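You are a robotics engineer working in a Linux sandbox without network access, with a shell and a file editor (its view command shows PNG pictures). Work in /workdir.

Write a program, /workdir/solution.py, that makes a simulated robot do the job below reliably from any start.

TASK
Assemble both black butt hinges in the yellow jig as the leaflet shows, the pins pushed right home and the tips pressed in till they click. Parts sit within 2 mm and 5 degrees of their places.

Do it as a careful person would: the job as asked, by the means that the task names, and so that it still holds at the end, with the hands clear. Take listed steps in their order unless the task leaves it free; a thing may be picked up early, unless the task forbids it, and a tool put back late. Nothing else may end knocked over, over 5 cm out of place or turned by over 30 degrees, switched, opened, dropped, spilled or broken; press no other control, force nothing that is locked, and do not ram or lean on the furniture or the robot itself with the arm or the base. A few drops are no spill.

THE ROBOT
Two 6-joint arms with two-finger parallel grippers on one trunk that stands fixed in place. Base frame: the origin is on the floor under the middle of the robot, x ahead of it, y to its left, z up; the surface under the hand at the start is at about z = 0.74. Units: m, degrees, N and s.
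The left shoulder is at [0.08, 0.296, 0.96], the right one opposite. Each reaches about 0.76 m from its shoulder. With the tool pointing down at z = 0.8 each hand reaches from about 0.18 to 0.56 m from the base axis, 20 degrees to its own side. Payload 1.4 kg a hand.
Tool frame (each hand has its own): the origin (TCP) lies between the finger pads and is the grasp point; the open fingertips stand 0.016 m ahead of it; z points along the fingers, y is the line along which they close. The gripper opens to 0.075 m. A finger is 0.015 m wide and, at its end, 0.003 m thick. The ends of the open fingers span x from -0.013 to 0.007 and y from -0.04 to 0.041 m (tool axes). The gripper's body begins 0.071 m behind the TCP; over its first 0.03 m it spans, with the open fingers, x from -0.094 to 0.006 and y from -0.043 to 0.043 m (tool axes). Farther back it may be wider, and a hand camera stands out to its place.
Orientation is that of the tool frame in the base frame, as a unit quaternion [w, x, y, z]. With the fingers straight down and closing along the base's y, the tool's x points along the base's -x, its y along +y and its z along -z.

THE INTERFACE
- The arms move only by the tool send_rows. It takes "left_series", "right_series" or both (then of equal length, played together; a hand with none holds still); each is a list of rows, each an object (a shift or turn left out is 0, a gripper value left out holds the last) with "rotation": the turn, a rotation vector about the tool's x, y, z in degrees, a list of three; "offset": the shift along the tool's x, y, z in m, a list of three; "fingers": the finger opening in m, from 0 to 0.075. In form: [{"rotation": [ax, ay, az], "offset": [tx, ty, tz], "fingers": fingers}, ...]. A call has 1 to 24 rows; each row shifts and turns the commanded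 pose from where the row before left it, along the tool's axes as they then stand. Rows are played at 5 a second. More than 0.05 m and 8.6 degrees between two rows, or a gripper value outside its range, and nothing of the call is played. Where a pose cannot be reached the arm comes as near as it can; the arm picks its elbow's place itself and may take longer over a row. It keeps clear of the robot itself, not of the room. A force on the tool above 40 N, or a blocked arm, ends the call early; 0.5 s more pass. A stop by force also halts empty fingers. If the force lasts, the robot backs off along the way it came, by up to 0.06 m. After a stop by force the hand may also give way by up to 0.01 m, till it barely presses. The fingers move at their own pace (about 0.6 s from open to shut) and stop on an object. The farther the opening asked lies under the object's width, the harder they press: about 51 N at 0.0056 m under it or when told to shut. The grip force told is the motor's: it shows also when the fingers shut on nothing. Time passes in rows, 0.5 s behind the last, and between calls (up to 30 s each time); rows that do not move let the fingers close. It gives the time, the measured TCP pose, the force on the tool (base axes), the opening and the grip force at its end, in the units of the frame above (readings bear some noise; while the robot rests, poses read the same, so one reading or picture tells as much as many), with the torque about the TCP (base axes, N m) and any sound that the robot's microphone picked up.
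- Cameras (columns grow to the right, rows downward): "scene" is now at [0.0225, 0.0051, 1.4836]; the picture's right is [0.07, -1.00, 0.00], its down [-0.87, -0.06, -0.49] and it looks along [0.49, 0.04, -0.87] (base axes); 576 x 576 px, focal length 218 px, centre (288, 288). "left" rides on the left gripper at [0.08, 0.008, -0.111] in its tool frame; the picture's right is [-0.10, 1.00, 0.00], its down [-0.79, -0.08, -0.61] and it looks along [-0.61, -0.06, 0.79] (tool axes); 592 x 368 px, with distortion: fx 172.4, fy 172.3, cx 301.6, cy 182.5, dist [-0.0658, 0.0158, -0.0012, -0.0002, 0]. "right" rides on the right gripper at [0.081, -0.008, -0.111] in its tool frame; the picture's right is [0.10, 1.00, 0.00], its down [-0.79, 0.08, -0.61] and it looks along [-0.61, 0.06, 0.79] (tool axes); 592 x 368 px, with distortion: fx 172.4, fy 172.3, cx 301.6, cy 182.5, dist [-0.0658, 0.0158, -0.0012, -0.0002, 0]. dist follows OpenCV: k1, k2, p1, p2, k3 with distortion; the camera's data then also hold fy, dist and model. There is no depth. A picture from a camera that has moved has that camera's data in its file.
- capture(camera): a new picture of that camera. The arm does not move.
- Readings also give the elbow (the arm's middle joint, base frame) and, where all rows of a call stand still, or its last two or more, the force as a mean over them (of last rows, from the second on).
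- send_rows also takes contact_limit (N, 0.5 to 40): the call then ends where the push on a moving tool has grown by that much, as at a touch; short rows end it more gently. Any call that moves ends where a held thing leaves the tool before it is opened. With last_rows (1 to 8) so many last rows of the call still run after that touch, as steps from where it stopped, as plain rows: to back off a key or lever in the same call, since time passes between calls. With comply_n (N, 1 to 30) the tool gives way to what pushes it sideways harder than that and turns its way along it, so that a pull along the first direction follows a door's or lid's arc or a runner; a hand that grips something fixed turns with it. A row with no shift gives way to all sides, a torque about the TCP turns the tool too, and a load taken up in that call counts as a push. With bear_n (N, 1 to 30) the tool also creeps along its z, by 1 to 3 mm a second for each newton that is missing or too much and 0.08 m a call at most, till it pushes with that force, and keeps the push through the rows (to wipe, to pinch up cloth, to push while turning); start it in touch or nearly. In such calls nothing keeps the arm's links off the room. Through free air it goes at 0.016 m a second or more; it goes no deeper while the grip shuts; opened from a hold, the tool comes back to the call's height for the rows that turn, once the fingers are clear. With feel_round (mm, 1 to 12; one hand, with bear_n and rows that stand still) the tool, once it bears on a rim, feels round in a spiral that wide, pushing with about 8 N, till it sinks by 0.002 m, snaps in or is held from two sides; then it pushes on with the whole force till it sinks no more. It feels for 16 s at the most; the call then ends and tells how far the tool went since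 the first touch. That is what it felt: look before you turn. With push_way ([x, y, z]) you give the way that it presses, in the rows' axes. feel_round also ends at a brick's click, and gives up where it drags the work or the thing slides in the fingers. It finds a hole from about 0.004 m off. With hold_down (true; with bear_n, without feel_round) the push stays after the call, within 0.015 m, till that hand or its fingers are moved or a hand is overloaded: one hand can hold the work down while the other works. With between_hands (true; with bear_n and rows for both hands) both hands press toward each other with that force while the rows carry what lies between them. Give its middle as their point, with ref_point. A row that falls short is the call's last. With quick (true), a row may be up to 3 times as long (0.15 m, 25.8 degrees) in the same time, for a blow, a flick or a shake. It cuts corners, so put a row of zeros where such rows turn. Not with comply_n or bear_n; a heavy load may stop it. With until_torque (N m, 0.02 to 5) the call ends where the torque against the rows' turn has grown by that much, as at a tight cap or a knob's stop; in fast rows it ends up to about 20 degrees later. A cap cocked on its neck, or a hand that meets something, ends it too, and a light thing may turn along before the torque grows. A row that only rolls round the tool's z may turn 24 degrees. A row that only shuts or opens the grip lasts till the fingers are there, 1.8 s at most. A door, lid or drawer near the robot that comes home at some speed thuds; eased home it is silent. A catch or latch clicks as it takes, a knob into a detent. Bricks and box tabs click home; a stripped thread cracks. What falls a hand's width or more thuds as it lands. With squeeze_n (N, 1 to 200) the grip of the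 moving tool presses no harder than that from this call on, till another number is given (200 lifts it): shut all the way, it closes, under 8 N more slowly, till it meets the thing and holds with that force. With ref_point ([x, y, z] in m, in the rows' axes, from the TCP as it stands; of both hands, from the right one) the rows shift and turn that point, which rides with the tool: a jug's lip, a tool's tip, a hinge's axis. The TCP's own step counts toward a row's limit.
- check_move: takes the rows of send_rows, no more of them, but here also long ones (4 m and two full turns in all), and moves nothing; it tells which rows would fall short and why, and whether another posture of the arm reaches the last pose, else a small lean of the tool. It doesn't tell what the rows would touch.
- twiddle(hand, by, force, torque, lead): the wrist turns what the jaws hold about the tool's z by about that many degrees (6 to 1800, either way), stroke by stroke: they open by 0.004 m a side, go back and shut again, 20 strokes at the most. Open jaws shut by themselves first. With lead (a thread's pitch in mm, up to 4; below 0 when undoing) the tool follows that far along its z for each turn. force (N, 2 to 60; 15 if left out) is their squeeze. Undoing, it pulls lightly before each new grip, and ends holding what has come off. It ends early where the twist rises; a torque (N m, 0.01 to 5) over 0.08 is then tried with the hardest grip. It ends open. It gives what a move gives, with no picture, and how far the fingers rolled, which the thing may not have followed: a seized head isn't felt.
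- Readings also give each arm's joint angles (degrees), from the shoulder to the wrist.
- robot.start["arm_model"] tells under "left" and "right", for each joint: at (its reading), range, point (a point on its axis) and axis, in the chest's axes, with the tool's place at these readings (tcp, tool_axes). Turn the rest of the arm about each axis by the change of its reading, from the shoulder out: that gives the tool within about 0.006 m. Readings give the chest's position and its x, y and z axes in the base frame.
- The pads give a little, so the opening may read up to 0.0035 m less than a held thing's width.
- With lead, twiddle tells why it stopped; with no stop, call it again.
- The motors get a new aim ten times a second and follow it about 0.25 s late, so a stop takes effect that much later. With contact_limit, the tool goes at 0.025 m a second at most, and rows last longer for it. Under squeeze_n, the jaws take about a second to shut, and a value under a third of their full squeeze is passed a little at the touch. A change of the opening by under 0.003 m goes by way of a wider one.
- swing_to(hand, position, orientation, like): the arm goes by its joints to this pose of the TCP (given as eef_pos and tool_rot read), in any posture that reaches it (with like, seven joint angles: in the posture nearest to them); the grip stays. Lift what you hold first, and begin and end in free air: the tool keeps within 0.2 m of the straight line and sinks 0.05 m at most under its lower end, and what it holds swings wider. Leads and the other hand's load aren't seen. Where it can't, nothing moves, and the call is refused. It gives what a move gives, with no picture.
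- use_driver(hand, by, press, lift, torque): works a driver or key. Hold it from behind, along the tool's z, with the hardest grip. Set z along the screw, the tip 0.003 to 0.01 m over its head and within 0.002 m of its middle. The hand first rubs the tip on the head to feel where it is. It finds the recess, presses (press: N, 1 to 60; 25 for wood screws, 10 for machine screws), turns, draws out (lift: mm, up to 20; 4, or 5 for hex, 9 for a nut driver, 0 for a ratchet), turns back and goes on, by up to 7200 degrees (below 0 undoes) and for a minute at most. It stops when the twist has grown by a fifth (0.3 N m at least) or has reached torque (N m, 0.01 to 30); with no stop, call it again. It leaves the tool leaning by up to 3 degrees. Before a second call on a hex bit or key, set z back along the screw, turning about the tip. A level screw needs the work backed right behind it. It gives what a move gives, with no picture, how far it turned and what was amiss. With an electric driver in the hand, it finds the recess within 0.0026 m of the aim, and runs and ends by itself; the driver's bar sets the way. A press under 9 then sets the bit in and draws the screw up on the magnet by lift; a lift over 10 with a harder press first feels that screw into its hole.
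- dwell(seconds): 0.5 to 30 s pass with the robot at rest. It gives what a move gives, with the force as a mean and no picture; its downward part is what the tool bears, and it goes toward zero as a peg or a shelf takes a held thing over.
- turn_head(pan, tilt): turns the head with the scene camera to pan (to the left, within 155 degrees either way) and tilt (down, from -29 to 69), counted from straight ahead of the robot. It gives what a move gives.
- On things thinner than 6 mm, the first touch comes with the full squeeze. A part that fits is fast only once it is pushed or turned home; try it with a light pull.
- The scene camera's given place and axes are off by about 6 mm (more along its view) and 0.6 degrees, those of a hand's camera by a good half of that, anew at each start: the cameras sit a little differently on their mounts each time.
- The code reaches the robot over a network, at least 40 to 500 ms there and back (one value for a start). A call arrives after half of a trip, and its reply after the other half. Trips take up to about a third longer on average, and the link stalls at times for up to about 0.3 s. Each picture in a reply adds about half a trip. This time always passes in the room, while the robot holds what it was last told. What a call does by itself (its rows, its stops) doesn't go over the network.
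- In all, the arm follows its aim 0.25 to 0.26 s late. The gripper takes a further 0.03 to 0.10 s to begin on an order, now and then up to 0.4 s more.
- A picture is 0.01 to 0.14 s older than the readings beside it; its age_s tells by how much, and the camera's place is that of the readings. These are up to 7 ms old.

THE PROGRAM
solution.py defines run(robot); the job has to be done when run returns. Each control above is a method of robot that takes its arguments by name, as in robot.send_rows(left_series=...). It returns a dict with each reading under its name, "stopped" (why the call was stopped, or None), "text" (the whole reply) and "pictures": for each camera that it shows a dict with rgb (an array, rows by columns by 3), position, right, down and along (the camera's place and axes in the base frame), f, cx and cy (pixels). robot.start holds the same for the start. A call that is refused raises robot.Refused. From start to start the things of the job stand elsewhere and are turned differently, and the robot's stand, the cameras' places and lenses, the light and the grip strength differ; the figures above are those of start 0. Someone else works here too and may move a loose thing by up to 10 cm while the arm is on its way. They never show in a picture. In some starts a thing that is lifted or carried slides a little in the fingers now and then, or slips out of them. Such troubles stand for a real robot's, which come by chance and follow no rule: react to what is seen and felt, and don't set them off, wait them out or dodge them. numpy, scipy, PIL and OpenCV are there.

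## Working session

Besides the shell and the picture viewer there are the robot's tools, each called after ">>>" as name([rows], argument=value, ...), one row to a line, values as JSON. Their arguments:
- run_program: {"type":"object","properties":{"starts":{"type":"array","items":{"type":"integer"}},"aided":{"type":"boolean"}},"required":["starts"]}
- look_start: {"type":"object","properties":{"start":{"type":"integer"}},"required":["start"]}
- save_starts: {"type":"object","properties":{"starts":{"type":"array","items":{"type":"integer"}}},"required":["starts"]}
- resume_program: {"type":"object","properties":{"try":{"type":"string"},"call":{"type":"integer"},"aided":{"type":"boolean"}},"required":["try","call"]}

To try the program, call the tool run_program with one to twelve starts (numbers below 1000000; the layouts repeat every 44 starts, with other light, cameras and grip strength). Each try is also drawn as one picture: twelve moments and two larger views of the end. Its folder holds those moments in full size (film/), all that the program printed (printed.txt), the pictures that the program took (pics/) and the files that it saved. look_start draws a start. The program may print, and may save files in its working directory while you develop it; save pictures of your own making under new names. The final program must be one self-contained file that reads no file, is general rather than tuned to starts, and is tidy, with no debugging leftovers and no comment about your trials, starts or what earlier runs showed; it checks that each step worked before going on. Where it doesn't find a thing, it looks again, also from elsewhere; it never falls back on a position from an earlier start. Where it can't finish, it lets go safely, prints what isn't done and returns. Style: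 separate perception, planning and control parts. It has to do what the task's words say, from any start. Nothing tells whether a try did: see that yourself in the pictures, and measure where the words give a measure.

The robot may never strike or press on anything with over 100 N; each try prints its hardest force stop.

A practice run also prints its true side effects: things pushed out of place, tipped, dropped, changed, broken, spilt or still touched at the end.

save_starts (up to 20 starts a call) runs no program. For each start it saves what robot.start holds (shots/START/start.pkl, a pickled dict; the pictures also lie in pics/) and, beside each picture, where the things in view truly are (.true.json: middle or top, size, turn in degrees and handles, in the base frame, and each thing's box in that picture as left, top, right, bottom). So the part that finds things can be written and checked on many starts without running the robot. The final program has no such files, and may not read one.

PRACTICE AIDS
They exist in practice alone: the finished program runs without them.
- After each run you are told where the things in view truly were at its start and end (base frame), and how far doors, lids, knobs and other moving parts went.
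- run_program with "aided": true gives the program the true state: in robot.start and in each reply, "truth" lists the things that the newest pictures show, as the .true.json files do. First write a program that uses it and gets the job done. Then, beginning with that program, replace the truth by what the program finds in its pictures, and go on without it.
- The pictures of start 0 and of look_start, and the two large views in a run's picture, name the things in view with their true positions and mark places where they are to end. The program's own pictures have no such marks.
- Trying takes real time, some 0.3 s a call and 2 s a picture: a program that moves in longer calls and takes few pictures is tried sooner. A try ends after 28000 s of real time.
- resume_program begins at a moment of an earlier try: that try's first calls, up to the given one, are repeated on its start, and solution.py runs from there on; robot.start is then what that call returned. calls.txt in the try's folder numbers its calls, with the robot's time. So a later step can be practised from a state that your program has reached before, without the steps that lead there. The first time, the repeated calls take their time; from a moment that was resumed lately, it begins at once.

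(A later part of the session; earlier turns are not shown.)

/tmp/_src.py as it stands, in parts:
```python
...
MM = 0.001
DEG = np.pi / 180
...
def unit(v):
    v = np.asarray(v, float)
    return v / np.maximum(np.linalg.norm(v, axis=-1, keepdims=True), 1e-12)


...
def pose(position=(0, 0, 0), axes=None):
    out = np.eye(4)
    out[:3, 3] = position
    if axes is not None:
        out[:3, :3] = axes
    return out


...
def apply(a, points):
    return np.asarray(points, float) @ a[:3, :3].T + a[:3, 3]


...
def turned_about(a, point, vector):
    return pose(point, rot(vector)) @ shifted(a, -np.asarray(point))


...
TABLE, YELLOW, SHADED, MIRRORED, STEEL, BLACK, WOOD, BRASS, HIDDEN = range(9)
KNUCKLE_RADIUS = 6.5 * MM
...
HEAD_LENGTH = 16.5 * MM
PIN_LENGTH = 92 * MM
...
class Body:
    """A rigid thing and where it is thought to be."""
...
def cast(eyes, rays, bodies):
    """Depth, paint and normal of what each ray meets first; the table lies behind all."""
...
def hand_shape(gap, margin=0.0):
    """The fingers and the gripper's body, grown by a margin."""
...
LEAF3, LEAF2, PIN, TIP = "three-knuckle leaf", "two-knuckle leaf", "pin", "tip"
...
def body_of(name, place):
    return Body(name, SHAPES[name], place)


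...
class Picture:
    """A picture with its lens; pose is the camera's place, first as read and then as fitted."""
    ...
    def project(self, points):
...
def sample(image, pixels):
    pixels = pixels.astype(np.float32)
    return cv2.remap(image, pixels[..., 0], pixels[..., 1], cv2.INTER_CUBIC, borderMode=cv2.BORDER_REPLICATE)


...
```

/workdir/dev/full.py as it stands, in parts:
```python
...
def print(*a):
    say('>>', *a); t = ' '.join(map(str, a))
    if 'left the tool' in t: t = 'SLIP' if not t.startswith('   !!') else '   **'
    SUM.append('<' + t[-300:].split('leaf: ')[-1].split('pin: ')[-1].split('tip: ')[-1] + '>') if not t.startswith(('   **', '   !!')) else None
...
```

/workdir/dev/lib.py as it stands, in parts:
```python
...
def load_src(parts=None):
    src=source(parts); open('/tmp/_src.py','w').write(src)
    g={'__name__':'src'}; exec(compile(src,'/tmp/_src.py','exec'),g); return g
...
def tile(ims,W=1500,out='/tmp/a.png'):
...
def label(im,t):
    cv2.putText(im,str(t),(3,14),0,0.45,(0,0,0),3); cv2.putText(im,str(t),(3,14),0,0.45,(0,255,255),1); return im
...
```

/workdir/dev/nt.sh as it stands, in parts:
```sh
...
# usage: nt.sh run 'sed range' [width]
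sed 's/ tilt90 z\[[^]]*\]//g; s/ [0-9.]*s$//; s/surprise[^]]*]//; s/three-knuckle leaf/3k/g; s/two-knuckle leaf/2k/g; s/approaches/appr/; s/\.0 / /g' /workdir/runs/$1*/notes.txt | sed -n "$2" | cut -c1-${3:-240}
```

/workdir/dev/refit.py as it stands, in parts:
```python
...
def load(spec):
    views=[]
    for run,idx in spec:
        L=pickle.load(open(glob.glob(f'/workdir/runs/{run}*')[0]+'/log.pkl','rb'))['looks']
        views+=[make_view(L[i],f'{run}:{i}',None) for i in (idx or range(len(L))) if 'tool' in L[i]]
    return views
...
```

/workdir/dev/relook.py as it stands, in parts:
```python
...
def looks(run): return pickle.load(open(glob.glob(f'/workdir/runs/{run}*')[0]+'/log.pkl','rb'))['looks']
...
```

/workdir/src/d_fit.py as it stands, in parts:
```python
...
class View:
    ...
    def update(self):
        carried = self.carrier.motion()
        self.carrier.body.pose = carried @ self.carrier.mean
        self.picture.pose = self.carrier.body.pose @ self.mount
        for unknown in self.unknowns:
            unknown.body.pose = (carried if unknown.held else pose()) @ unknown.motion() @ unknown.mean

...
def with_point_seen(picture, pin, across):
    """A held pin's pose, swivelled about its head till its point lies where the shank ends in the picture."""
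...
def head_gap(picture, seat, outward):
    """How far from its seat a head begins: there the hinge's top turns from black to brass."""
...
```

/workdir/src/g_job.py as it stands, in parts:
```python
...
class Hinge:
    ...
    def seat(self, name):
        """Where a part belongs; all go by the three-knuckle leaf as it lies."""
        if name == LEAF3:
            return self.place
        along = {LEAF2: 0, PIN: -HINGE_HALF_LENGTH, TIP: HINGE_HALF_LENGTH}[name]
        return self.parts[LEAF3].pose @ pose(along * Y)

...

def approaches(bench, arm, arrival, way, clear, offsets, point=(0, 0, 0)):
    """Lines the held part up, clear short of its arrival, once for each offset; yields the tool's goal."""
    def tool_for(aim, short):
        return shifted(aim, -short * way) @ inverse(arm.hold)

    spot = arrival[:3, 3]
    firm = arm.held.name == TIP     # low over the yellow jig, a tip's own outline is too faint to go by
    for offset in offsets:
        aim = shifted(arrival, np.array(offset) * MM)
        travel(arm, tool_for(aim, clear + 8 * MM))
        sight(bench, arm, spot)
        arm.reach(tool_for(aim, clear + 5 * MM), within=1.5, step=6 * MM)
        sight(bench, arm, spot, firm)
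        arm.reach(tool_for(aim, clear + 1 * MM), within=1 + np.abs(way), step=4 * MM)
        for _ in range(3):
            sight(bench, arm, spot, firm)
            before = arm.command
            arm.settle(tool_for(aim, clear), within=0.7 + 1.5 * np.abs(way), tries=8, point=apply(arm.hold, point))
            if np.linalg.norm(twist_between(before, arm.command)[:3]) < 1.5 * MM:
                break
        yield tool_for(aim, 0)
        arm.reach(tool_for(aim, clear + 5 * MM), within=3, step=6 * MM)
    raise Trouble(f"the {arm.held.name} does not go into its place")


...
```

View /workdir/runs/025_start17/film.png

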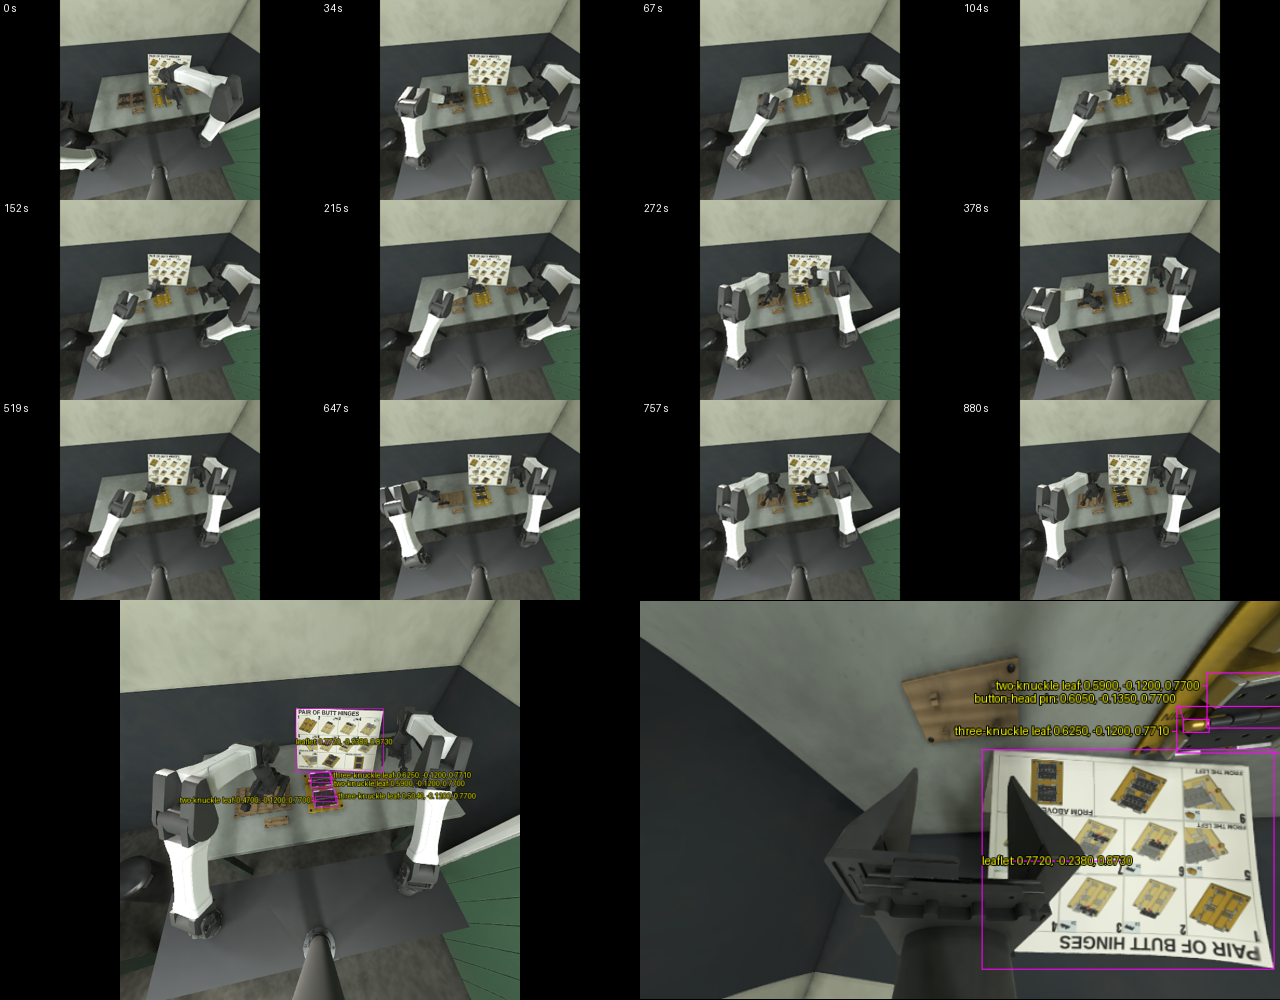

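```bash
cd /workdir; cat > dev/t_heads.py <<'E'
import pickle,numpy as np,sys,glob,re
for d in sorted(sum([glob.glob(f'/workdir/runs/{a}*') for a in sys.argv[1:]],[])):
    L=pickle.load(open(d+'/log.pkl','rb')); notes=L['notes']
    jig=dict(L['looks'][0]['scene0'])['jig']; tj=np.round((jig[:2,3]-(0.45,0.03))/0.05)*0.05+(0.45,0.03)
    print(d[-12:]); out=[]
    for i,l in enumerate(L['looks']):
        if l['where']!='measure_head' or not l.get('truth'): continue
        k=[j for j,n in enumerate(notes) if n.startswith(f'L{i} ')][0]
        gap=notes[k+1].split()[-1]
        x=l['spot'][0]-jig[0,3]
        s=f"{'far' if x>0 else 'near'} {l['arm'][0]} g{gap}:"
        for nm,off in (('pin',0),('tip',0),('three',0.0195),('two',-0.015)):
            for t in l['truth']:
                if nm in t['name'] and abs(t['centre'][0]-tj[0]-x-off)<0.01 and abs(t['centre'][1]-tj[1])<0.08: s+=f" {nm[:2]}{(t['centre'][1]-tj[1])*1000:.0f}"
        out.append(s)
    print('  '+' | '.join(out))
E
python3 dev/t_heads.py 025 023 020_start0
```

```text
s/020_start0
  far r g0.30: pi-13 th0 tw0 | far l g-0.78: pi-13 ti55 th0 tw0 | near r g-0.14: pi-13 th0 tw0 | near l g-1.09: pi-13 ti55 th0 tw0 | far l g-1.20: pi-13 ti55 th0 tw0 | near l g-1.00: pi-13 ti55 th0 tw0 | far r g0.95: pi-13 ti55 th0 tw0 | near r g0.74: pi-13 ti55 th0 tw0
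/023_start25
  far r g0.32: pi-13 th0 tw0 | far l g-0.62: pi-13 ti55 th0 tw0 | near r g0.01: pi-13 th0 tw0 | near l g-0.84: pi-13 ti55 th0 tw0 | far l g-0.89: pi-13 ti55 th0 tw0 | near l g-1.07: pi-13 ti55 th0 tw0 | far r g0.95: pi-13 ti55 th0 tw0 | near r g0.48: pi-13 ti55 th0 tw0
025_start104
  far r g-0.10: pi-13 th0 tw0 | far l g-0.86: pi-13 ti55 th0 tw0 | near r g-0.19: pi-13 th0 tw0 | near l g-0.77: pi-14 ti55 th0 tw0 | far l g-0.95: pi-13 ti55 th0 tw0 | near l g-0.82: pi-14 ti55 th0 tw0 | far r g0.45: pi-13 ti55 th0 tw0 | near r g0.90: pi-14 ti55 th0 tw0
025_start110
  far r g0.05: pi-13 th0 tw0 | far l g-0.81: pi-13 ti55 th0 tw0 | near r g0.47: pi-14 th0 tw0 | near l g-0.79: pi-14 ti55 th0 tw0 | far l g-0.80: pi-13 ti55 th0 tw0 | near l g-0.79: pi-14 ti55 th0 tw0 | far r g0.71: pi-13 ti55 th0 tw0 | near r g1.36: pi-14 ti55 th0 tw0
/025_start17
  far r g0.08: pi-13 th0 tw0 | far l g0.75: pi-14 ti56 th0 tw0 | far l g0.06: pi-15 ti55 th0 tw0 | near r g-0.33: pi-13 th0 tw0 | near l g-1.03: pi-13 ti55 th0 tw0 | far l g0.05: pi-15 ti55 th0 tw0 | near l g-1.06: pi-13 ti55 th0 tw0 | far r g0.89: pi-15 ti55 th0 tw0 | near r g0.39: pi-13 ti55 th0 tw0
/025_start37
  far r g-0.13: pi-13 th0 tw0 | far l g-1.15: pi-14 ti55 th0 tw0 | near r g-0.26: pi-13 th0 tw0 | near l g-1.07: pi-13 ti55 th0 tw0 | far l g-1.04: pi-14 ti55 th0 tw0 | near l g-1.06: pi-13 ti55 th0 tw0 | far r g0.87: pi-14 ti55 th0 tw0 | near r g0.61: pi-13 ti55 th0 tw0
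/025_start39
  far r g-0.08: pi-13 th0 tw0 | far l g-0.95: pi-14 ti55 th0 tw0 | near r g-0.05: pi-13 th0 tw0 | near l g-0.54: pi-14 ti55 th0 tw0 | far l g-0.90: pi-14 ti55 th0 tw0 | near l g-0.55: pi-14 ti55 th0 tw0 | far r g1.18: pi-14 ti55 th0 tw0 | near r g0.90: pi-14 ti55 th0 tw0
s/025_start9
  far r g1.00: pi-13 th0 tw0 | far r g0.28: pi-13 th0 tw0 | far l g-0.31: pi-13 ti55 th0 tw0 | near r g0.21: pi-13 th0 tw0 | near l g-1.07: pi-14 ti55 th0 tw0 | far l g-0.66: pi-13 ti55 th0 tw0 | near l g-1.05: pi-14 ti55 th0 tw0 | far r g0.68: pi-13 ti55 th0 tw0 | near r g0.79: pi-14 ti55 th0 tw0
```

```bash
cd /workdir; grep -n "===" runs/025_start17/notes.txt | tr '\n' ' '; echo; awk '/=== tip/{c++} c==1' runs/025_start17/notes.txt | sed '/=== three/,$d' | sed 's/ tilt9[01] z\[[^]]*\]//g; s/ [0-9.]*s$//; s/three-knuckle leaf/3k/g; s/two-knuckle leaf/2k/g; s/approaches/appr/; s/\.0 / /g' | cut -c1-420
```

```text
1:=== three-knuckle leaf c5 t=3.0 22:=== three-knuckle leaf c69 t=83.7 31:=== three-knuckle leaf c87 t=109.9 46:=== two-knuckle leaf c138 t=169.6 62:=== pin c184 t=225.3 104:=== tip c306 t=363.3 145:=== three-knuckle leaf c478 t=568.1 159:=== two-knuckle leaf c525 t=627.4 174:=== pin c582 t=694.6 197:=== tip c655 t=782.4 213:=== tip c704 t=844.4 216:=== tip c710 t=852.0 219:=== pin c713 t=856.4 222:=== pin c718 t=868.3 
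=== tip c306 t=363.3
L56 c312 survey l surprise[1.4 -0.7 -0.7 0.4 -0.3 -0.3] sup 0.96/98
   see tip [408.6 154.2 763.3] yaw -1.2 tilt 0 True  TRUE[-135 266 23] err[-0 0.6 0.3]
   see tip [408.5 97.9 763.3] yaw -0.2 tilt 0 True  TRUE[-135 210 23] err[-0.1 0.3 0.3]
   plan (s30 l0>44) [1] grip [0 16.6 7.8] strain 0 0.0
L57 c314 take l surprise[0.6 0.5 0 -0.2 -0.5 -0.5] sup 0.96/115 0.92/16 moved[-0.3 1 -0 0 0 0.1] TRUE[-135 210 23] err[-0.4 1.2 0.3]
L58 c317 take l surprise[0.5 0.3 0.5 0 -0.3 -0.1] sup 0.94/108 0.86/17 moved[-0.1 0.3 -0 -0 -0 -0.1] TRUE[-135 210 23] err[-0.5 1.5 0.3]
L59 c319 take l surprise[0.8 1.2 0 -0 -0.2 0.0] sup 0.94/103 0.86/17 moved[-0.1 -0 -0 0 -0 -0.1] TRUE[-135 210 23] err[-0.6 1.5 0.3]
L60 c324 take l surprise[-0.2 0 -0.5 -0.1 -0.1 0.1] sup 0.93/125 0.72/7 slid[-0 -0.4 0.4 0.1 0 0.0] TRUE[-135 211 59] err[-0.7 1.1 0.1]
L61 c326 appr l surprise[0.4 1.1 1 0.5 -0.1 -0.1] sup 0.74/404 0.71/7 slid[0 -0.2 -0 0.1 -0 0.1] injig[-1.2 68.4 35.2 0.8 -43.3 -0.1] TRUE[54 74 65] err[-0.2 -0.6 0.8]
L62 c328 appr l surprise[0.6 0.3 0.7 0.9 -0.2 -0.0] sup 0.63/288 0.59/7 slid[0 0 0 0 -0 0.0] injig[0.2 66 -0.6 1.3 -43.7 -0.4] TRUE[55 72 30] err[0.2 -1 0.0]
L63 c330 appr l surprise[0.4 0.5 0.2 0.7 -0.1 -0.0] sup 0.65/331 0.41/7 slid[0 -0 0 0 -0 0.0] injig[0.9 60 0.9 0.8 -44.4 -0.2] TRUE[56 66 31] err[-0.1 -1 0.5]
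L64 c339 appr l surprise[-0.2 -0.1 -0.9 0.8 -0.1 -0.0] sup 0.62/310 0.48/6 slid[0 -0 0 0 0 0.0] injig[-1 59.7 -2.5 0.8 -44.1 -0.5] TRUE[54 65 28] err[0.1 -0.3 0.0]
L65 c348 appr l surprise[-0.4 -0.1 -0.3 0.6 -0.1 -0.0] sup 0.65/341 0.41/7 slid[0 -0 -0 -0 -0 -0.0] injig[-0.2 58.4 1.4 0.4 -44.3 -0.4] TRUE[55 64 31] err[-0.2 -0.6 0.9]
   feed False c350-356 short 3.2 till 2 miss [2.5 3.2 1 0.4 -0.3 0.7] F [1.8 0.4 0.2] lead [-6 -12 -1 -1 0 -2]
>>    !! call 361 stopped: stopped in row 6 (left hand): the arm was blocked; the commanded pose is now the measured one
   press True [2.3 1.7 1.5]F[0 5 1] [2 0.3 1.4]F[0 8 -1] [1.6 -1.1 1.6]F[1 10 -0] [0.6 -2.4 1.6]F[-1 14 1] [-1.2 5.4 -3.2]F[2 -2 -1] [-0.3 2.4 -4.1]F[-3 6 1]
   feed True c362-370 short -0.8 till 0 miss [-2.7 0.8 0.1 -0.7 0.2 -1.0] F [1 0.3 -0.8] lead [1 9 1 2 -0 2]
L66 c376 appr l surprise[-2.2 -1.9 -1.9 0.2 0.1 -0.3] sup 0.77/427 0.72/7 slid[-0.1 0 0 -0 -0 -0.0] injig[-1.7 61.9 33.8 -1 -44 -0.5] TRUE[53 68 64] err[0.4 -1.1 0.3] tilt93 z[0.794, 0.814]
L67 c382 appr l surprise[0.8 1 1.1 0.4 -0.1 -0.0] sup 0.62/293 0.63/7 slid[0 0 0 0 -0 0.0] injig[1.6 65.7 0.3 0.5 -44.1 -0.1] TRUE[56 72 30] err[0.6 -1.3 0.8] tilt93 z[0.761, 0.78]
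L68 c389 appr l surprise[0.4 1.1 -0 0.7 -0.1 0.2] sup 0.64/313 0.48/7 slid[0 -0 -0 0 0 0.0] injig[0 60.4 -2 0.9 -43.9 -0.3] TRUE[55 66 28] err[0 -0.6 0.6] tilt93 z[0.759, 0.778]
L69 c393 appr l surprise[0.1 -0.4 -0.2 0.5 0 -0.2] sup 0.60/323 0.46/7 slid[0 0 -0 -0 -0 -0.0] injig[-0.4 59.2 -0.7 0.2 -44 -0.3] TRUE[54 65 30] err[0.7 -0.8 -0.2] tilt93 z[0.76, 0.779]
L70 c396 appr l surprise[-0.5 -0.8 0.3 0.3 -0 0.0] sup 0.66/336 0.53/7 slid[0 0 0 -0 -0 -0.0] injig[-0 58.9 0.5 0.3 -43.9 -0.1] TRUE[55 64 31] err[-0 -0.1 0.0] tilt93 z[0.761, 0.781]
   feed False c396-402 short 3 till 2 miss [2 3 1.8 0.6 -0.2 1.1] F [-0.1 1.8 0.7] lead [-6 -4 -9 1 1 -1]
>>    !! call 406 stopped: stopped in row 6 (left hand): the arm was blocked; the commanded pose is now the measured one
   press True [1.9 1.3 1.7]F[0 5 0] [1.9 -0.1 2.3]F[3 5 -0] [1.5 -1.2 2.2]F[3 8 -1] [-1 7.1 -4.3]F[2 -1 -1] [0.1 2.5 -4.9]F[-2 3 0]
   feed True c407-414 short -0.6 till 0 miss [-0.9 0.6 -0.9 -0.4 -0.1 -0.7] F [0.9 -0.9 -0.5] lead [-2 10 -0 2 1 2]
L71 c419 appr l surprise[-0.8 -1.8 0 -0.3 -0 -0.1] sup 0.71/434 0.71/7 slid[-0.1 0.1 0 -0.1 -0 -0.1] injig[0.9 64 36.1 -0.4 -44.4 -0.0] TRUE[55 70 65] err[0.9 -1 1.6] tilt94 z[0.795, 0.815]
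L72 c424 appr l surprise[0.5 0.6 0.9 0.4 -0.3 0.1] sup 0.60/297 0.52/7 slid[0 0 0 -0 -0 -0.0] injig[0.9 64.6 -0.7 0.4 -44.2 -0.2] TRUE[56 70 30] err[-0.1 -0.4 -0.2] tilt94 z[0.76, 0.779]
L73 c428 appr l surprise[0.9 1.4 0.3 0.4 -0.1 0.1] sup 0.60/308 0.50/7 slid[0 0 0 0 -0 0.0] injig[1.5 62.2 -0.9 0.5 -44.2 -0.2] TRUE[56 68 29] err[0.5 -0.8 0.7] tilt94 z[0.76, 0.779]
L74 c431 appr l surprise[0.4 0.3 -0.2 0.4 -0 -0.0] sup 0.60/320 0.48/7 slid[0 -0 -0 0 0 -0.0] injig[1.1 59.4 -1.7 0.4 -44 -0.2] TRUE[56 65 29] err[0.1 -0.6 -0.1] tilt94 z[0.759, 0.779]
   feed False c432-438 short 2.4 till 2 miss [-1 2.3 0.1 0.7 0.6 0.6] F [-6.3 5.8 4.8] lead [-2 -3 -9 0 -0 -0]
>>    ** call 441 heard: snap
   press True [-1.3 -0.5 0.8]F[-4 7 3] [-1.9 -2.4 1.2]F[-2 9 2] [-2.4 -5.3 1.3]F[-3 12 1]snap [-0.8 -1.3 -0.2]F[-8 6 7]
L75 c449 measure_head l surprise[-0.3 0 -0.1 0.1 -0.2 0.0] sup 0.66/786
   gap 0.75
L76 c453 push_home l surprise[-0.8 -1.1 -0.7 -0.2 -0.1 -0.3] sup 0.73/490
   feed False c457-464 short -1.6 till -3 miss [0.5 -1.6 -1.2 0.5 0.1 0.5] F [-3.6 3.1 1.5] lead [-5 2 -8 2 1 1]
   press True [0.6 -3.2 -0.1]F[-1 6 2] [0.4 -4.2 0.2]F[-3 8 1] [-0.2 -5.5 0.1]F[-1 11 2] [-1.6 -7 0.3]F[-5 14 2] [-2.2 -8.4 1.3]F[-4 16 2] [-4.2 -8.7 2.8]F[-2 16 5] [-0.8 -2.2 0.5]F[-2 2 2]
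L77 c478 measure_head l surprise[-0.2 0.1 0.1 -0.1 -0 -0.0] sup 0.68/820
   gap 0.06
```

```bash
cd /workdir; cat > dev/t_ends.py <<'E'
# rectified close-ups of every measure_head look:  t_ends.py RUN [looks]
import sys; sys.path.insert(0,'/workdir/dev')
from lib import *
g=load_src(); globals().update({k:v for k,v in g.items() if not k.startswith('__')})
d=glob.glob(f'/workdir/runs/{sys.argv[1]}*')[0]; L=pickle.load(open(d+'/log.pkl','rb')); ims=[]
for i,l in enumerate(L['looks']):
    if l['where']!='measure_head' or (len(sys.argv)>2 and str(i) not in sys.argv[2:]): continue
    p=Picture(l['shot']); p.pose=l['tool']@l['mount']; s=1 if l['arm']=='left' else -1
    jig=dict(l['scene'])['jig']; out=s*jig[:3,1]; seat=l['spot']
    toward=unit(np.cross(np.cross(out,p.pose[:3,3]-seat),out)); side=np.cross(out,toward)
    u=np.arange(-25,22,0.125)*MM; v=np.arange(-12,12,0.125)*MM
    h=np.sqrt(np.maximum(KNUCKLE_RADIUS**2-v**2,0))
    pts=seat+u[None,:,None]*out+v[:,None,None]*side+h[:,None,None]*toward
    im=sample(p.rgb,p.project(pts)); im=(255*(im.clip(0,255)/255)**0.7).astype(np.uint8)[:,:,::-1].copy()
    im[:25,200]=im[-25:,200]=(0,0,255)
    e=p.pose[:3,3]-seat
    ims.append(label(im,f'L{i} {l["arm"][0]} g{head_gap(p,seat,out)/MM:.2f} eye along {e@out/MM:.0f} perp {e@toward/MM:.0f}'))
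tile(ims,1140)
E
python3 dev/t_ends.py 025_start17
```

```text
(no output)
```

View /tmp/a.png

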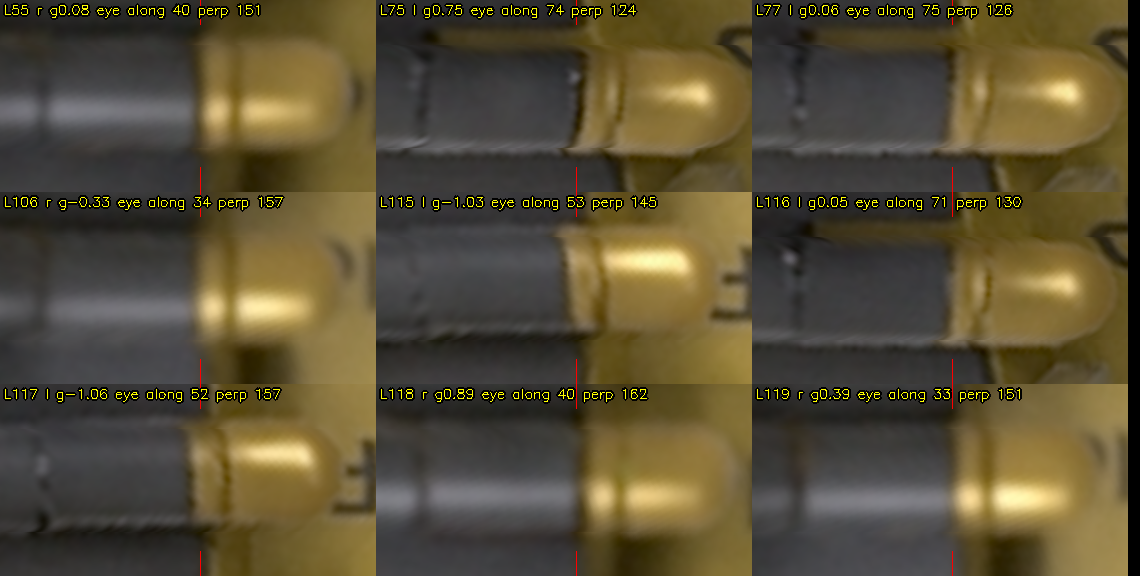

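```bash
cd /workdir; cat > dev/st.sh <<'E'
#!/bin/bash
# usage: st.sh run startcall [width]  : notes of one step
awk -v k="c$2" '/^===/{on=($(NF-1)==k)} on' /workdir/runs/$1*/notes.txt | sed 's/ tilt90 z\[[^]]*\]//g; s/ z\[[^]]*\]//g; s/ [0-9.]*s$//; s/three-knuckle leaf/3k/g; s/two-knuckle leaf/2k/g; s/approaches/appr/; s/\.0 / /g; s/\.0\]/]/g; s/-0\([] ]\)/0\1/g; s/surprise/S/' | cut -c1-${3:-260}
E
chmod +x dev/st.sh; grep "===" runs/025_start39/notes.txt | tr '\n' ' '; echo; dev/st.sh 025_start39 $(grep "=== pin" runs/025_start39/notes.txt | head -1 | awk '{print substr($3,2)}'); cat dev/calls.py
```

```text
=== three-knuckle leaf c5 t=3.6 === three-knuckle leaf c24 t=37.0 === two-knuckle leaf c68 t=93.0 === pin c118 t=158.0 === tip c267 t=334.9 === three-knuckle leaf c318 t=399.0 === two-knuckle leaf c363 t=456.0 === pin c410 t=519.1 === tip c474 t=600.1 === tip c515 t=656.2 === tip c517 t=659.6 === pin c519 t=662.9 === pin c522 t=673.1 
=== pin c118 t=158.0
L27 c121 survey r S[12.8 5.1 -0.3 1.2 -1.2 -5.6] sup 0.84/147
   see pin [390.7 -461.7 764.3] yaw -0.5 tilt 0 True  TRUE[-19 -332 24] err[1.8 -1.1 0.3]
   see pin [438.1 -462.2 764.3] yaw -0.9 tilt 0 True  TRUE[29 -332 24] err[1.4 -1.5 0.3]
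   plan (s0 l-16>-0) [-1] grip [1.9 -11.3 6.7] strain 1.1 0.0
L28 c123 take r S[1.9 3.8 0 -0.3 -0.1 0] sup 0.88/106 0.82/47 moved[0.2 0 0 0 0 0.4] TRUE[-19 -332 24] err[1.7 -1.1 0.3]
L29 c127 take r S[0 -0.1 0.5 0.2 -0.5 0.1] sup 0.91/88 0.82/47 moved[-0.3 -0.1 0 0 0 0.1] TRUE[-19 -332 24] err[1.4 -1.2 0.3]
L30 c130 take r S[0 -0.4 0.1 0.3 -0.1 -0.1] sup 0.93/80 0.71/40 moved[0 -0.2 0 0 0 -0.1] TRUE[-19 -332 24] err[1.5 -1.4 0.3]
L31 c136 take r S[-0.3 0.2 -0.7 0.1 -0.1 0] sup 0.94/77 0.88/20 slid[0.1 0.1 -0.1 0 0 -0.1] TRUE[-19 -333 63] err[1.5 -0.6 -0.7]
L32 c138 appr r S[-1 -2.4 -0.6 -0.5 0.4 0.1] sup 0.77/104 0.88/18 slid[0.1 0.1 -0.1 0 0 -0.2] injig[-2.8 -156.5 29.8 -0.6 -15.2 0] TRUE[51 -119 61] err[1.3 0.5 -1.1] tilt89
   point [-0.1 -0.2 -4.8]
L33 c140 appr r S[-0.1 0.4 0.4 0.3 0.1 0.2] sup 0.63/89 0.88/19 slid[-0.1 0 0.1 0 0 -0.1] injig[0.5 -147.3 1.8 0.1 -16 0.1] TRUE[55 -109 35] err[0.4 -0.3 -2.6] tilt92
   point [0 0 -0.4]
L34 c145 appr r S[0.4 -1.1 -0.2 -0.1 0.2 0] sup 0.73/91 0.88/19 slid[-0.1 0 0.1 0 0 0] injig[-0.7 -145.9 -0.1 -0.1 -15.5 -0.1] TRUE[54 -108 34] err[0.4 0.1 -3.7] tilt92
   point [0 0 0]
   feed False c145-150 short 89.1 till 83 miss [-1.6 -89.1 1.1 -1.3 0.5 -0.5] F [-1.7 -4.1 0.1] lead [2 19 1 3 -1 1]
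L35 c155 appr r S[-0.9 1.3 -0.7 0 0.1 0.2] sup 0.69/136 0.75/18 slid[0 0.1 -0.1 0 0 0.1] injig[-1.3 -149.8 29.9 0.2 -15.9 0.2] TRUE[53 -112 64] err[0.5 0.2 -3.5] tilt93
   point [0 0 0]
L36 c158 appr r S[0.1 -1 -0.3 -0.1 0.1 0] sup 0.70/84 0.88/19 slid[-0.1 0 0 0 0 0] injig[0.3 -149.3 0.9 0 -15.8 -0.2] TRUE[54 -112 35] err[1.4 0.7 -3.7] tilt93
   point [0 0 0]
L37 c160 appr r S[0.2 -0.5 0.2 0.1 0.2 0] sup 0.76/94 0.88/19 slid[0 0 0 0 0 -0.1] injig[0 -145.6 0.6 0.1 -16 -0.2] TRUE[54 -108 34] err[1.1 0.4 -2.9] tilt93
   point [0 0 0]
   feed False c160-165 short 89.1 till 83 miss [-1.1 -89.1 1.4 -1.2 0.2 -0.6] F [-0.8 -4.8 0] lead [2 19 0 3 -1 1]
L38 c169 appr r S[-0.4 1.1 -0.3 -0.2 0.1 0.2] sup 0.71/135 0.70/19 slid[0.1 0.1 -0.1 0 0 0] injig[0.2 -150 31.9 0.1 -16.1 0.5] TRUE[54 -112 66] err[0.8 0 -3.6] tilt93
   point [0 0 0]
L39 c172 appr r S[0.1 -0.7 -0.1 0 0.1 -0.1] sup 0.71/82 0.88/19 slid[-0.1 -0.1 0.1 0 0 0] injig[0 -149.9 -0.6 0.2 -16.1 -0.2] TRUE[54 -112 33] err[1.1 0.1 -2.9] tilt93
   point [0 0 0]
L40 c174 appr r S[0.1 -0.1 0 0.1 0.1 -0.1] sup 0.70/94 0.88/19 slid[0 0 0 0 0 0] injig[0 -145 -1.3 0.1 -16.1 -0.3] TRUE[54 -107 33] err[1.2 0 -3.7] tilt93
   point [0 0 0.4]
   feed False c175-179 short 89.3 till 83 miss [-0.7 -89.2 0.8 -1 0.1 -0.4] F [-1.5 -3.7 0.5] lead [0 16 0 2 0 1]
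L41 c183 appr r S[0.4 0.9 0.4 0 -0.1 0.1] sup 0.73/133 0.70/19 slid[0.1 0.1 -0.1 0 0 0] injig[-1 -149.6 30.4 0.3 -15.7 0.1] TRUE[53 -112 65] err[0.9 0.4 -3.9] tilt93
   point [0 0 -0.4]
L42 c186 appr r S[0.2 0 0.2 0.1 0 0.1] sup 0.70/88 0.88/19 slid[-0.1 -0.1 0 0 0 0] injig[-0.6 -149.4 2.1 0.1 -16 0] TRUE[54 -112 36] err[0.4 0.6 -3.3] tilt93
   point [0 0 0.4]
L43 c189 appr r S[0.1 -0.5 -0.1 0 0.1 0] sup 0.72/93 0.88/19 slid[0 0 0 0 0 -0.1] injig[0.5 -144.8 2.2 0.1 -16.2 0] TRUE[54 -107 36] err[1.5 0.2 -3.2] tilt92
   point [0 0 0]
   feed False c190-195 short 88.8 till 83 miss [-1.2 -88.8 0 -1.2 0.5 -0.5] F [0.4 -3.8 -0.1] lead [1 19 0 3 -1 1]
L44 c199 appr r S[-0.1 -0.6 -0.1 -0.1 0 0] sup 0.72/129 0.82/19 slid[0.1 0.1 -0.1 0 0 0.1] injig[-0.8 -150.8 30.2 0.1 -15.6 0.3] TRUE[53 -113 65] err[1 0.2 -4.3] tilt92
   point [0 0 0]
L45 c202 appr r S[0.2 0 -0.1 0 -0.1 0] sup 0.67/84 0.88/19 slid[-0.1 0 0 0 0 0] injig[0.4 -149.6 0.5 0.2 -16.2 -0.2] TRUE[55 -112 34] err[0.5 0.4 -2.9] tilt93
   point [0 0 0]
L46 c204 appr r S[0.2 0.4 0.1 0.1 -0.1 0.1] sup 0.68/92 0.88/18 slid[0 0 0 0 0 -0.1] injig[1.9 -145.3 1 0.2 -16.2 -0.1] TRUE[56 -108 35] err[0.9 0.7 -3.3] tilt93
   point [0 0 0]
L47 c208 appr r S[-0.1 0.2 0 0.1 0.1 0.1] sup 0.66/94 0.88/19 slid[0 0 0 0 0 0] injig[0.5 -143.3 -0.5 0.2 -15.8 0.1] TRUE[54 -106 33] err[1.4 0.7 -2.9] tilt92
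   point [0 0 0]
   feed False c208-213 short 88.8 till 83 miss [-1.3 -88.8 0.2 -1.3 0.4 -0.7] F [0 -4.1 0.3] lead [1 20 1 3 -1 1]
L48 c218 appr r S[-0.3 0.6 -0.1 0 0.1 0.1] sup 0.72/145 0.70/19 slid[0.1 0.1 0 0 0 0.1] injig[-0.9 -149.9 32.4 0 -16 0] TRUE[53 -112 67] err[1.1 0.1 -4.1] tilt92
   point [0 0 0]
L49 c221 appr r S[0.1 -0.5 -0.1 0 0.1 -0.1] sup 0.69/85 0.88/19 slid[-0.1 0 0 0 0 0] injig[-1.1 -149.6 1.4 0.2 -16.3 0.1] TRUE[53 -112 36] err[0.8 0.4 -4] tilt92
   point [0 0 0]
L50 c223 appr r S[0.4 -0.9 0.3 0 -0.1 -0.1] sup 0.72/90 0.88/19 slid[0 0 0 0 0 0] injig[-1.9 -147.2 1 0.2 -16.2 0] TRUE[52 -110 35] err[1 0.8 -3.4] tilt92
   point [0 0 0]
L51 c225 appr r S[0 -0.2 0 0 0 0] sup 0.72/93 0.88/19 slid[0 0 0 0 0 -0.1] injig[-1.7 -144.5 0.4 0.2 -16.1 0.1] TRUE[52 -107 34] err[1.2 0.5 -3] tilt92
   point [0 0 0]
   feed True c225-230 short 78.3 till 83 miss [0.5 -78.3 -1.2 -0.4 -0.4 0.1] F [0.7 -0.5 -0.7] lead [0 11 2 2 0 1]
   feed False c230-235 short 67.9 till 52 miss [0.5 -67.9 1.9 -2.3 0.1 -0.9] F [-0.4 -5.3 0.1] lead [-1 34 0 6 0 2]
   feed True c236-239 short 51 till 52 miss [0.3 -51 -1 0.4 -0.1 0] F [0.4 -1.2 -1.1] lead [-4 8 4 1 0 1]
L52 c242 grip_anew r S[0.6 -0.7 -0.3 -0.4 0 -0.1] sup 0.71/212 0.67/36 moved[0 -2.9 0 0 0 0] injig[-0.5 -103.7 0 0 -16 0] TRUE[54 -65 30] err[0.6 -0.7 0.5] tilt91
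   feed True c245-257 short 3.1 till 4 miss [0.5 -3.1 0.8 -0.2 0.1 0.1] F [3.3 0.1 1.1] lead [-2 12 0 2 0 0]
   press True [0.3 0.2 0.7]F[0 -2 3] [0.5 4.4 0.3]F[-1 -7 2] [0.7 5.1 0.6]F[0 -8 1] [0 1.7 0.4]F[-4 -1 0]
L53 c267 measure_head r S[-0.3 -1.7 0.5 -0.8 -0.5 -0.3] sup 0.71/625
   gap -0.08
# usage: calls.py run first last [arm]
import sys; sys.path.insert(0,'/workdir/dev')
from relook import *
d=pickle.load(open(glob.glob(f'/workdir/runs/{sys.argv[1]}*')[0]+'/log.pkl','rb')); a,b=int(sys.argv[2]),int(sys.argv[3])
cmd={}; st=pickle.loads(list(d['states'].values())[0]); KIN={}
for nm,x in zip(('left','right'),st['arms']): KIN[nm]=Kinematics.__new__(Kinematics); KIN[nm].__dict__.update(x['kin'])
def jl(arm,P,c,r):
    q=np.radians(np.delete(r[f'{arm}_joint angles'],2)); qc=KIN[arm].solve(c,q); qp=KIN[arm].solve(P,q)
    return 'dq'+(fmt((qc-q)/DEG) if qc is not None else 'X')+(' fk'+fmt((qp-q)/DEG) if '-k' in sys.argv and qp is not None else '')
for n,name,k,r in d['calls']:
    for arm in ('left','right'):
        if f'{arm}_eef_pos' not in r: continue
        w,x,y,z=r[f'{arm}_tool_rot']; P=pose(r[f'{arm}_eef_pos'],Rotation.from_quat([x,y,z,w]).as_matrix())
        if name=='swing_to' and k['hand']==arm:
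            w,x,y,z=k['orientation']; cmd[arm]=pose(k['position'],Rotation.from_quat([x,y,z,w]).as_matrix())
        if f'{arm}_series' in k:
            c=cmd.get(arm,P)
            for row in k[f'{arm}_series']: c=c@pose(row['offset'],rot(np.array(row['rotation'])*DEG))
            cmd[arm]=P if r['stopped'] or 'out of reach' in r['text'] else c
            if a<=n<=b: print(n,arm[0],len(k[f'{arm}_series']),'pos',fmt(P[:3,3]*1000),'lead',fmt(twist_between(P,cmd[arm])*U),'F',fmt(r[f'{arm}_force']),'J',fmt(np.delete(r[f'{arm}_joint angles'],2),0),jl(arm,P,cmd[arm],r),f"g{r[f'{arm}_finger_gap']*1000:.1f}",r['stopped'] or '',r.get('heard') or '', *( [r['text'][:300]] if '-t' in sys.argv else []))
    if a<=n<=b and name=='capture': print(n,'capture')
```

```bash
cd /workdir; cat dev/show.py dev/relook.py; python3 - <<'E'
import pickle,numpy as np
L=pickle.load(open('runs/025_start39/log.pkl','rb'))
for i in (30,31,32,33,34,37,51,52):
    for t in L['looks'][i]['truth']:
        if 'pin' in t['name']: print(i,t)
E
```

```text
# usage: show.py run_dir scale looks... [-c x0,y0,x1,y1] [-n]: overlays of fitted looks
import sys; sys.path.insert(0,'/workdir/dev')
from lib import *
globals().update({k:v for k,v in load_src(PARTS[:4]).items() if k[:2]!='__'})
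a=sys.argv[1:]; crop=None; bare='-n' in a
if bare: a.remove('-n')
if '-c' in a: i=a.index('-c'); crop=tuple(map(int,a[i+1].split(','))); a=a[:i]+a[i+2:]
d=glob.glob(f'/workdir/runs/{a[0]}*')[0]
L=pickle.load(open(d+'/log.pkl','rb'))['looks']; ims=[]
for i in map(int,a[2:]):
    r=L[i]; p=Picture(r['shot']); tool=r.get('tool',r['tool0']); p.pose=tool@r['mount']
    scene=[body_of(*b) for b in r.get('scene',r['scene0'])]+[Body('hand',hand_shape(r['gap'],1.),tool)]
    outs=[Outline(p,body_of(*b),scene) for b in r.get('fitted',r['scene0'])]
    for o in outs: o.match(p,2)
    ims.append(label(overlay(p,[] if bare else outs,float(a[1]),crop or ((0,0,592,250) if bare else None)),f"L{i} {r['where']}"))
tile(ims)
# replays logged looks with the present src
import sys; sys.path.insert(0,'/workdir/dev')
from lib import *
G=load_src(); globals().update({k:v for k,v in G.items() if k[:2]!='__'})
class FakeErr:
    def __init__(s,cov): s.cov=cov
    def predict(s,*a): return np.zeros(6),s.cov
    def learn(s,*a): pass
class FakeArm:
    def __init__(s,r,tool=None):
        s.name=r['arm']; s.side=1 if s.name=='left' else -1; s.r=r; s.tool=r['tool0'] if tool is None else tool; s.error=FakeErr(r['cov']); s.angles=s.travel=None; s.reading=r['reading']; s.gap=r['gap']; s.mount=r['mount']
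        s.held=r['held'] and body_of(r['held'][0],pose()); s.hold=r['held'] and r['held'][1]
    def capture(s): return Picture(s.r['shot'])
    def learn(s,*a): pass
def bench_of(r):
    bodies=[body_of(*b) for b in r['scene0']]
    b=Bench({x.name:x for x in bodies[:4]}); b.loose=bodies[4:]
    return b
def relook(r,tool=None,spot=None):
    b=bench_of(r); arm=FakeArm(r,tool); un=[]
    for n,mean,root,pivot in r['unknowns']:
        body=min((x for x in b.scene() if x.name==n),key=lambda x:np.linalg.norm(x.pose[:3,3]-mean[:3,3])); body.pose=mean; un.append(Unknown(body,root,pivot))
    return b.look(arm,r.get('spot',r['tool0'][:3,3]) if spot is None else spot,un,firm=r.get('firm',False)),b,arm
def looks(run): return pickle.load(open(glob.glob(f'/workdir/runs/{run}*')[0]+'/log.pkl','rb'))['looks']
def fmt(v,n=1): return '['+' '.join(f'{x:.{n}f}' for x in np.ravel(v))+']'
30 {'name': 'button-head pin', 'centre': [0.381, -0.452, 0.764], 'size': [0.013, 0.013, 0.109], 'yaw': 10.0, 'tilt': 90, 'foot_top_z': [0.758, 0.771]}
30 {'name': 'button-head pin', 'centre': [0.429, -0.452, 0.764], 'size': [0.013, 0.013, 0.109], 'yaw': 10.0, 'tilt': 90, 'foot_top_z': [0.758, 0.771]}
31 {'name': 'button-head pin', 'centre': [0.381, -0.453, 0.803], 'size': [0.013, 0.013, 0.109], 'yaw': 176.0, 'tilt': 90, 'foot_top_z': [0.796, 0.809]}
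31 {'name': 'button-head pin', 'centre': [0.429, -0.452, 0.764], 'size': [0.013, 0.013, 0.109], 'yaw': 10.0, 'tilt': 90, 'foot_top_z': [0.758, 0.771]}
32 {'name': 'button-head pin', 'centre': [0.451, -0.239, 0.801], 'size': [0.013, 0.013, 0.109], 'yaw': -3.0, 'tilt': 89, 'foot_top_z': [0.793, 0.81]}
32 {'name': 'button-head pin', 'centre': [0.429, -0.452, 0.764], 'size': [0.013, 0.013, 0.109], 'yaw': 10.0, 'tilt': 90, 'foot_top_z': [0.758, 0.771]}
33 {'name': 'button-head pin', 'centre': [0.455, -0.229, 0.775], 'size': [0.013, 0.013, 0.109], 'yaw': 9.0, 'tilt': 92, 'foot_top_z': [0.765, 0.785]}
33 {'name': 'button-head pin', 'centre': [0.429, -0.452, 0.764], 'size': [0.013, 0.013, 0.109], 'yaw': 10.0, 'tilt': 90, 'foot_top_z': [0.758, 0.771]}
34 {'name': 'button-head pin', 'centre': [0.454, -0.228, 0.774], 'size': [0.013, 0.013, 0.109], 'yaw': 10.0, 'tilt': 92, 'foot_top_z': [0.764, 0.784]}
34 {'name': 'button-head pin', 'centre': [0.429, -0.452, 0.764], 'size': [0.013, 0.013, 0.109], 'yaw': 10.0, 'tilt': 90, 'foot_top_z': [0.758, 0.771]}
37 {'name': 'button-head pin', 'centre': [0.454, -0.228, 0.774], 'size': [0.013, 0.013, 0.109], 'yaw': 10.0, 'tilt': 93, 'foot_top_z': [0.764, 0.785]}
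37 {'name': 'button-head pin', 'centre': [0.429, -0.452, 0.764], 'size': [0.013, 0.013, 0.109], 'yaw': 10.0, 'tilt': 90, 'foot_top_z': [0.758, 0.771]}
51 {'name': 'button-head pin', 'centre': [0.452, -0.227, 0.774], 'size': [0.013, 0.013, 0.109], 'yaw': 10.0, 'tilt': 92, 'foot_top_z': [0.764, 0.784]}
51 {'name': 'button-head pin', 'centre': [0.429, -0.452, 0.764], 'size': [0.013, 0.013, 0.109], 'yaw': 10.0, 'tilt': 90, 'foot_top_z': [0.758, 0.771]}
52 {'name': 'button-head pin', 'centre': [0.454, -0.185, 0.77], 'size': [0.013, 0.013, 0.109], 'yaw': 2.0, 'tilt': 91, 'foot_top_z': [0.76, 0.779]}
52 {'name': 'button-head pin', 'centre': [0.429, -0.452, 0.764], 'size': [0.013, 0.013, 0.109], 'yaw': 10.0, 'tilt': 90, 'foot_top_z': [0.758, 0.771]}
```

```bash
cd /workdir; cat > dev/t_point.py <<'E'
# zoom on the held pin in looks, with the believed point (red = before with_point_seen, green = after, cyan = by truth)
import sys; sys.path.insert(0,'/workdir/dev')
from relook import *
L=looks(sys.argv[1]); ims=[]
for i in map(int,sys.argv[2:]):
    l=L[i]; p=Picture(l['shot']); p.pose=l['tool']@l['mount']
    pin=body_of(PIN,dict(l['fitted'])[PIN]); after=with_point_seen(p,pin,l['tool'][:3,1])
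    a=p.project(apply(pin.pose,PIN_LENGTH*Y)); b=p.project(apply(after,PIN_LENGTH*Y)); h=p.project(pin.pose[:3,3])
    c=((a+h)/2).astype(int); x0,y0=max(c[0]-40,0),max(c[1]-45,0); sc=4
    im=(255*(p.rgb.clip(0,255)/255)**0.75).astype(np.uint8)[y0:y0+90,x0:x0+80,::-1]; im=cv2.resize(im,None,fx=sc,fy=sc,interpolation=cv2.INTER_CUBIC)
    for q,col in ((a,(0,0,255)),(b,(0,255,0))):
        P=((q-[x0,y0]+0.5)*sc).astype(int); cv2.line(im,(P[0]+12,P[1]),(P[0]+30,P[1]),col,1)
    ims.append(label(im,f'L{i} {np.linalg.norm(apply(pin.pose,PIN_LENGTH*Y)-p.pose[:3,3])*1000:.0f}mm'))
tile(ims,1280)
E
python3 dev/t_point.py 025_start39 31 32 33 34 35 51
```

```text
(no output)
```

View /tmp/a.png

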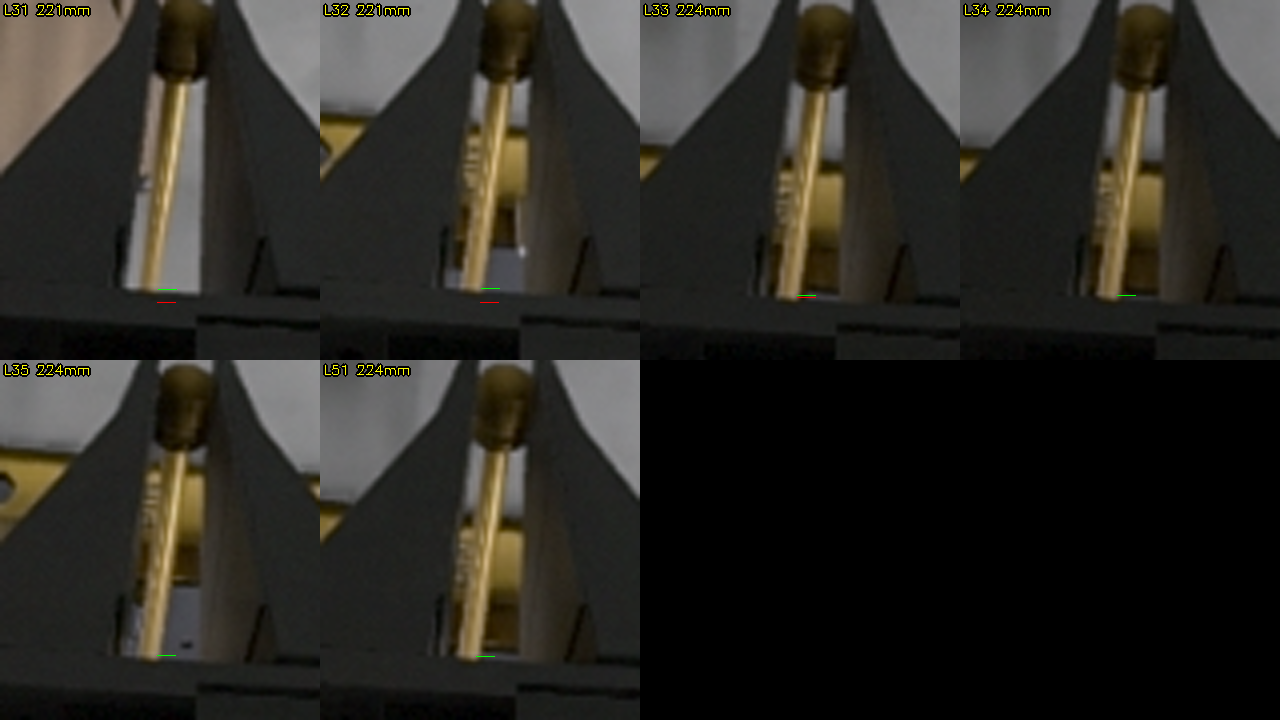

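```bash
cd /workdir; cat > /tmp/t.py <<'E'
import sys; sys.path.insert(0,'/workdir/dev')
from relook import *
for run in ('025_start39','025_start37','025_start110','025_start104','025_start17','025_start9'):
  L=looks(run); n=0
  for i,l in enumerate(L):
    if not (l['held'] and l['held'][0]==PIN and l['where']=='approaches' and 'tool' in l): continue
    if L[i-1]['where']=='approaches': continue
    p=Picture(l['shot']); p.pose=l['tool']@l['mount']; pin=body_of(PIN,dict(l['fitted'])[PIN]); across=l['tool'][:3,1]
    head, across = apply(pin.pose, -HEAD_LENGTH / 2 * Y), across * np.sign(across @ pin.pose[:3, 0])
    ang=np.arange(-8, 8.1, 0.25); ends=np.array([apply(turned_about(pin.pose, head, a*DEG * across), PIN_LENGTH * Y) + 1.2 * MM * Z for a in ang])
    eye=p.pose[:3,3]; hid=cast(eye,unit(ends-eye),[Body('hand',hand_shape(l['gap'],0),l['tool'])])[1]==HIDDEN
    after=with_point_seen(p,pin,l['tool'][:3,1]); dz=(apply(after,PIN_LENGTH*Y)-apply(pin.pose,PIN_LENGTH*Y))[2]*1000
    t=[t for t in l['truth'] if 'pin' in t['name'] and t['centre'][2]>0.78][0]
    print(run,i,'slant',round(np.arcsin(abs(l['held'][1][2,1]))/DEG),'hidden from',ang[hid][:1],'dz',round(dz,1),'fit pitch',round(np.arcsin(pin.pose[2,1])/DEG,1),'after',round(np.arcsin(after[2,1])/DEG,1),'true',t['tilt']-90)
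E
python3 /tmp/t.py
```

```text
025_start39 32 slant 0 hidden from [-8.] dz -4.8 fit pitch -0.6 after -3.4 true -1
025_start39 89 slant 5 hidden from [-8.] dz 0.9 fit pitch -0.3 after 0.2 true -1
025_start37 26 slant 30 hidden from [] dz 2.6 fit pitch -0.3 after 1.2 true 0
025_start37 75 slant 30 hidden from [] dz 0.0 fit pitch -0.8 after -0.8 true 0
025_start110 33 slant 30 hidden from [] dz 3.5 fit pitch -0.9 after 1.1 true 0
025_start110 86 slant 30 hidden from [] dz 6.1 fit pitch -0.1 after 3.4 true 0
025_start104 23 slant 20 hidden from [3.75] dz 1.3 fit pitch -0.4 after 0.4 true 0
025_start104 63 slant 20 hidden from [4.5] dz 0.9 fit pitch -0.6 after -0.1 true 0
025_start17 42 slant 5 hidden from [-8.] dz 2.5 fit pitch -2.8 after -1.3 true -1
025_start17 101 slant 10 hidden from [-8.] dz 0.4 fit pitch -1.2 after -0.9 true -1
025_start9 28 slant 35 hidden from [] dz 0.0 fit pitch -0.9 after -0.9 true 0
025_start9 51 slant 35 hidden from [] dz 0.0 fit pitch -0.2 after -0.2 true 0
025_start9 95 slant 30 hidden from [] dz 2.2 fit pitch -1.0 after 0.3 true 0
```

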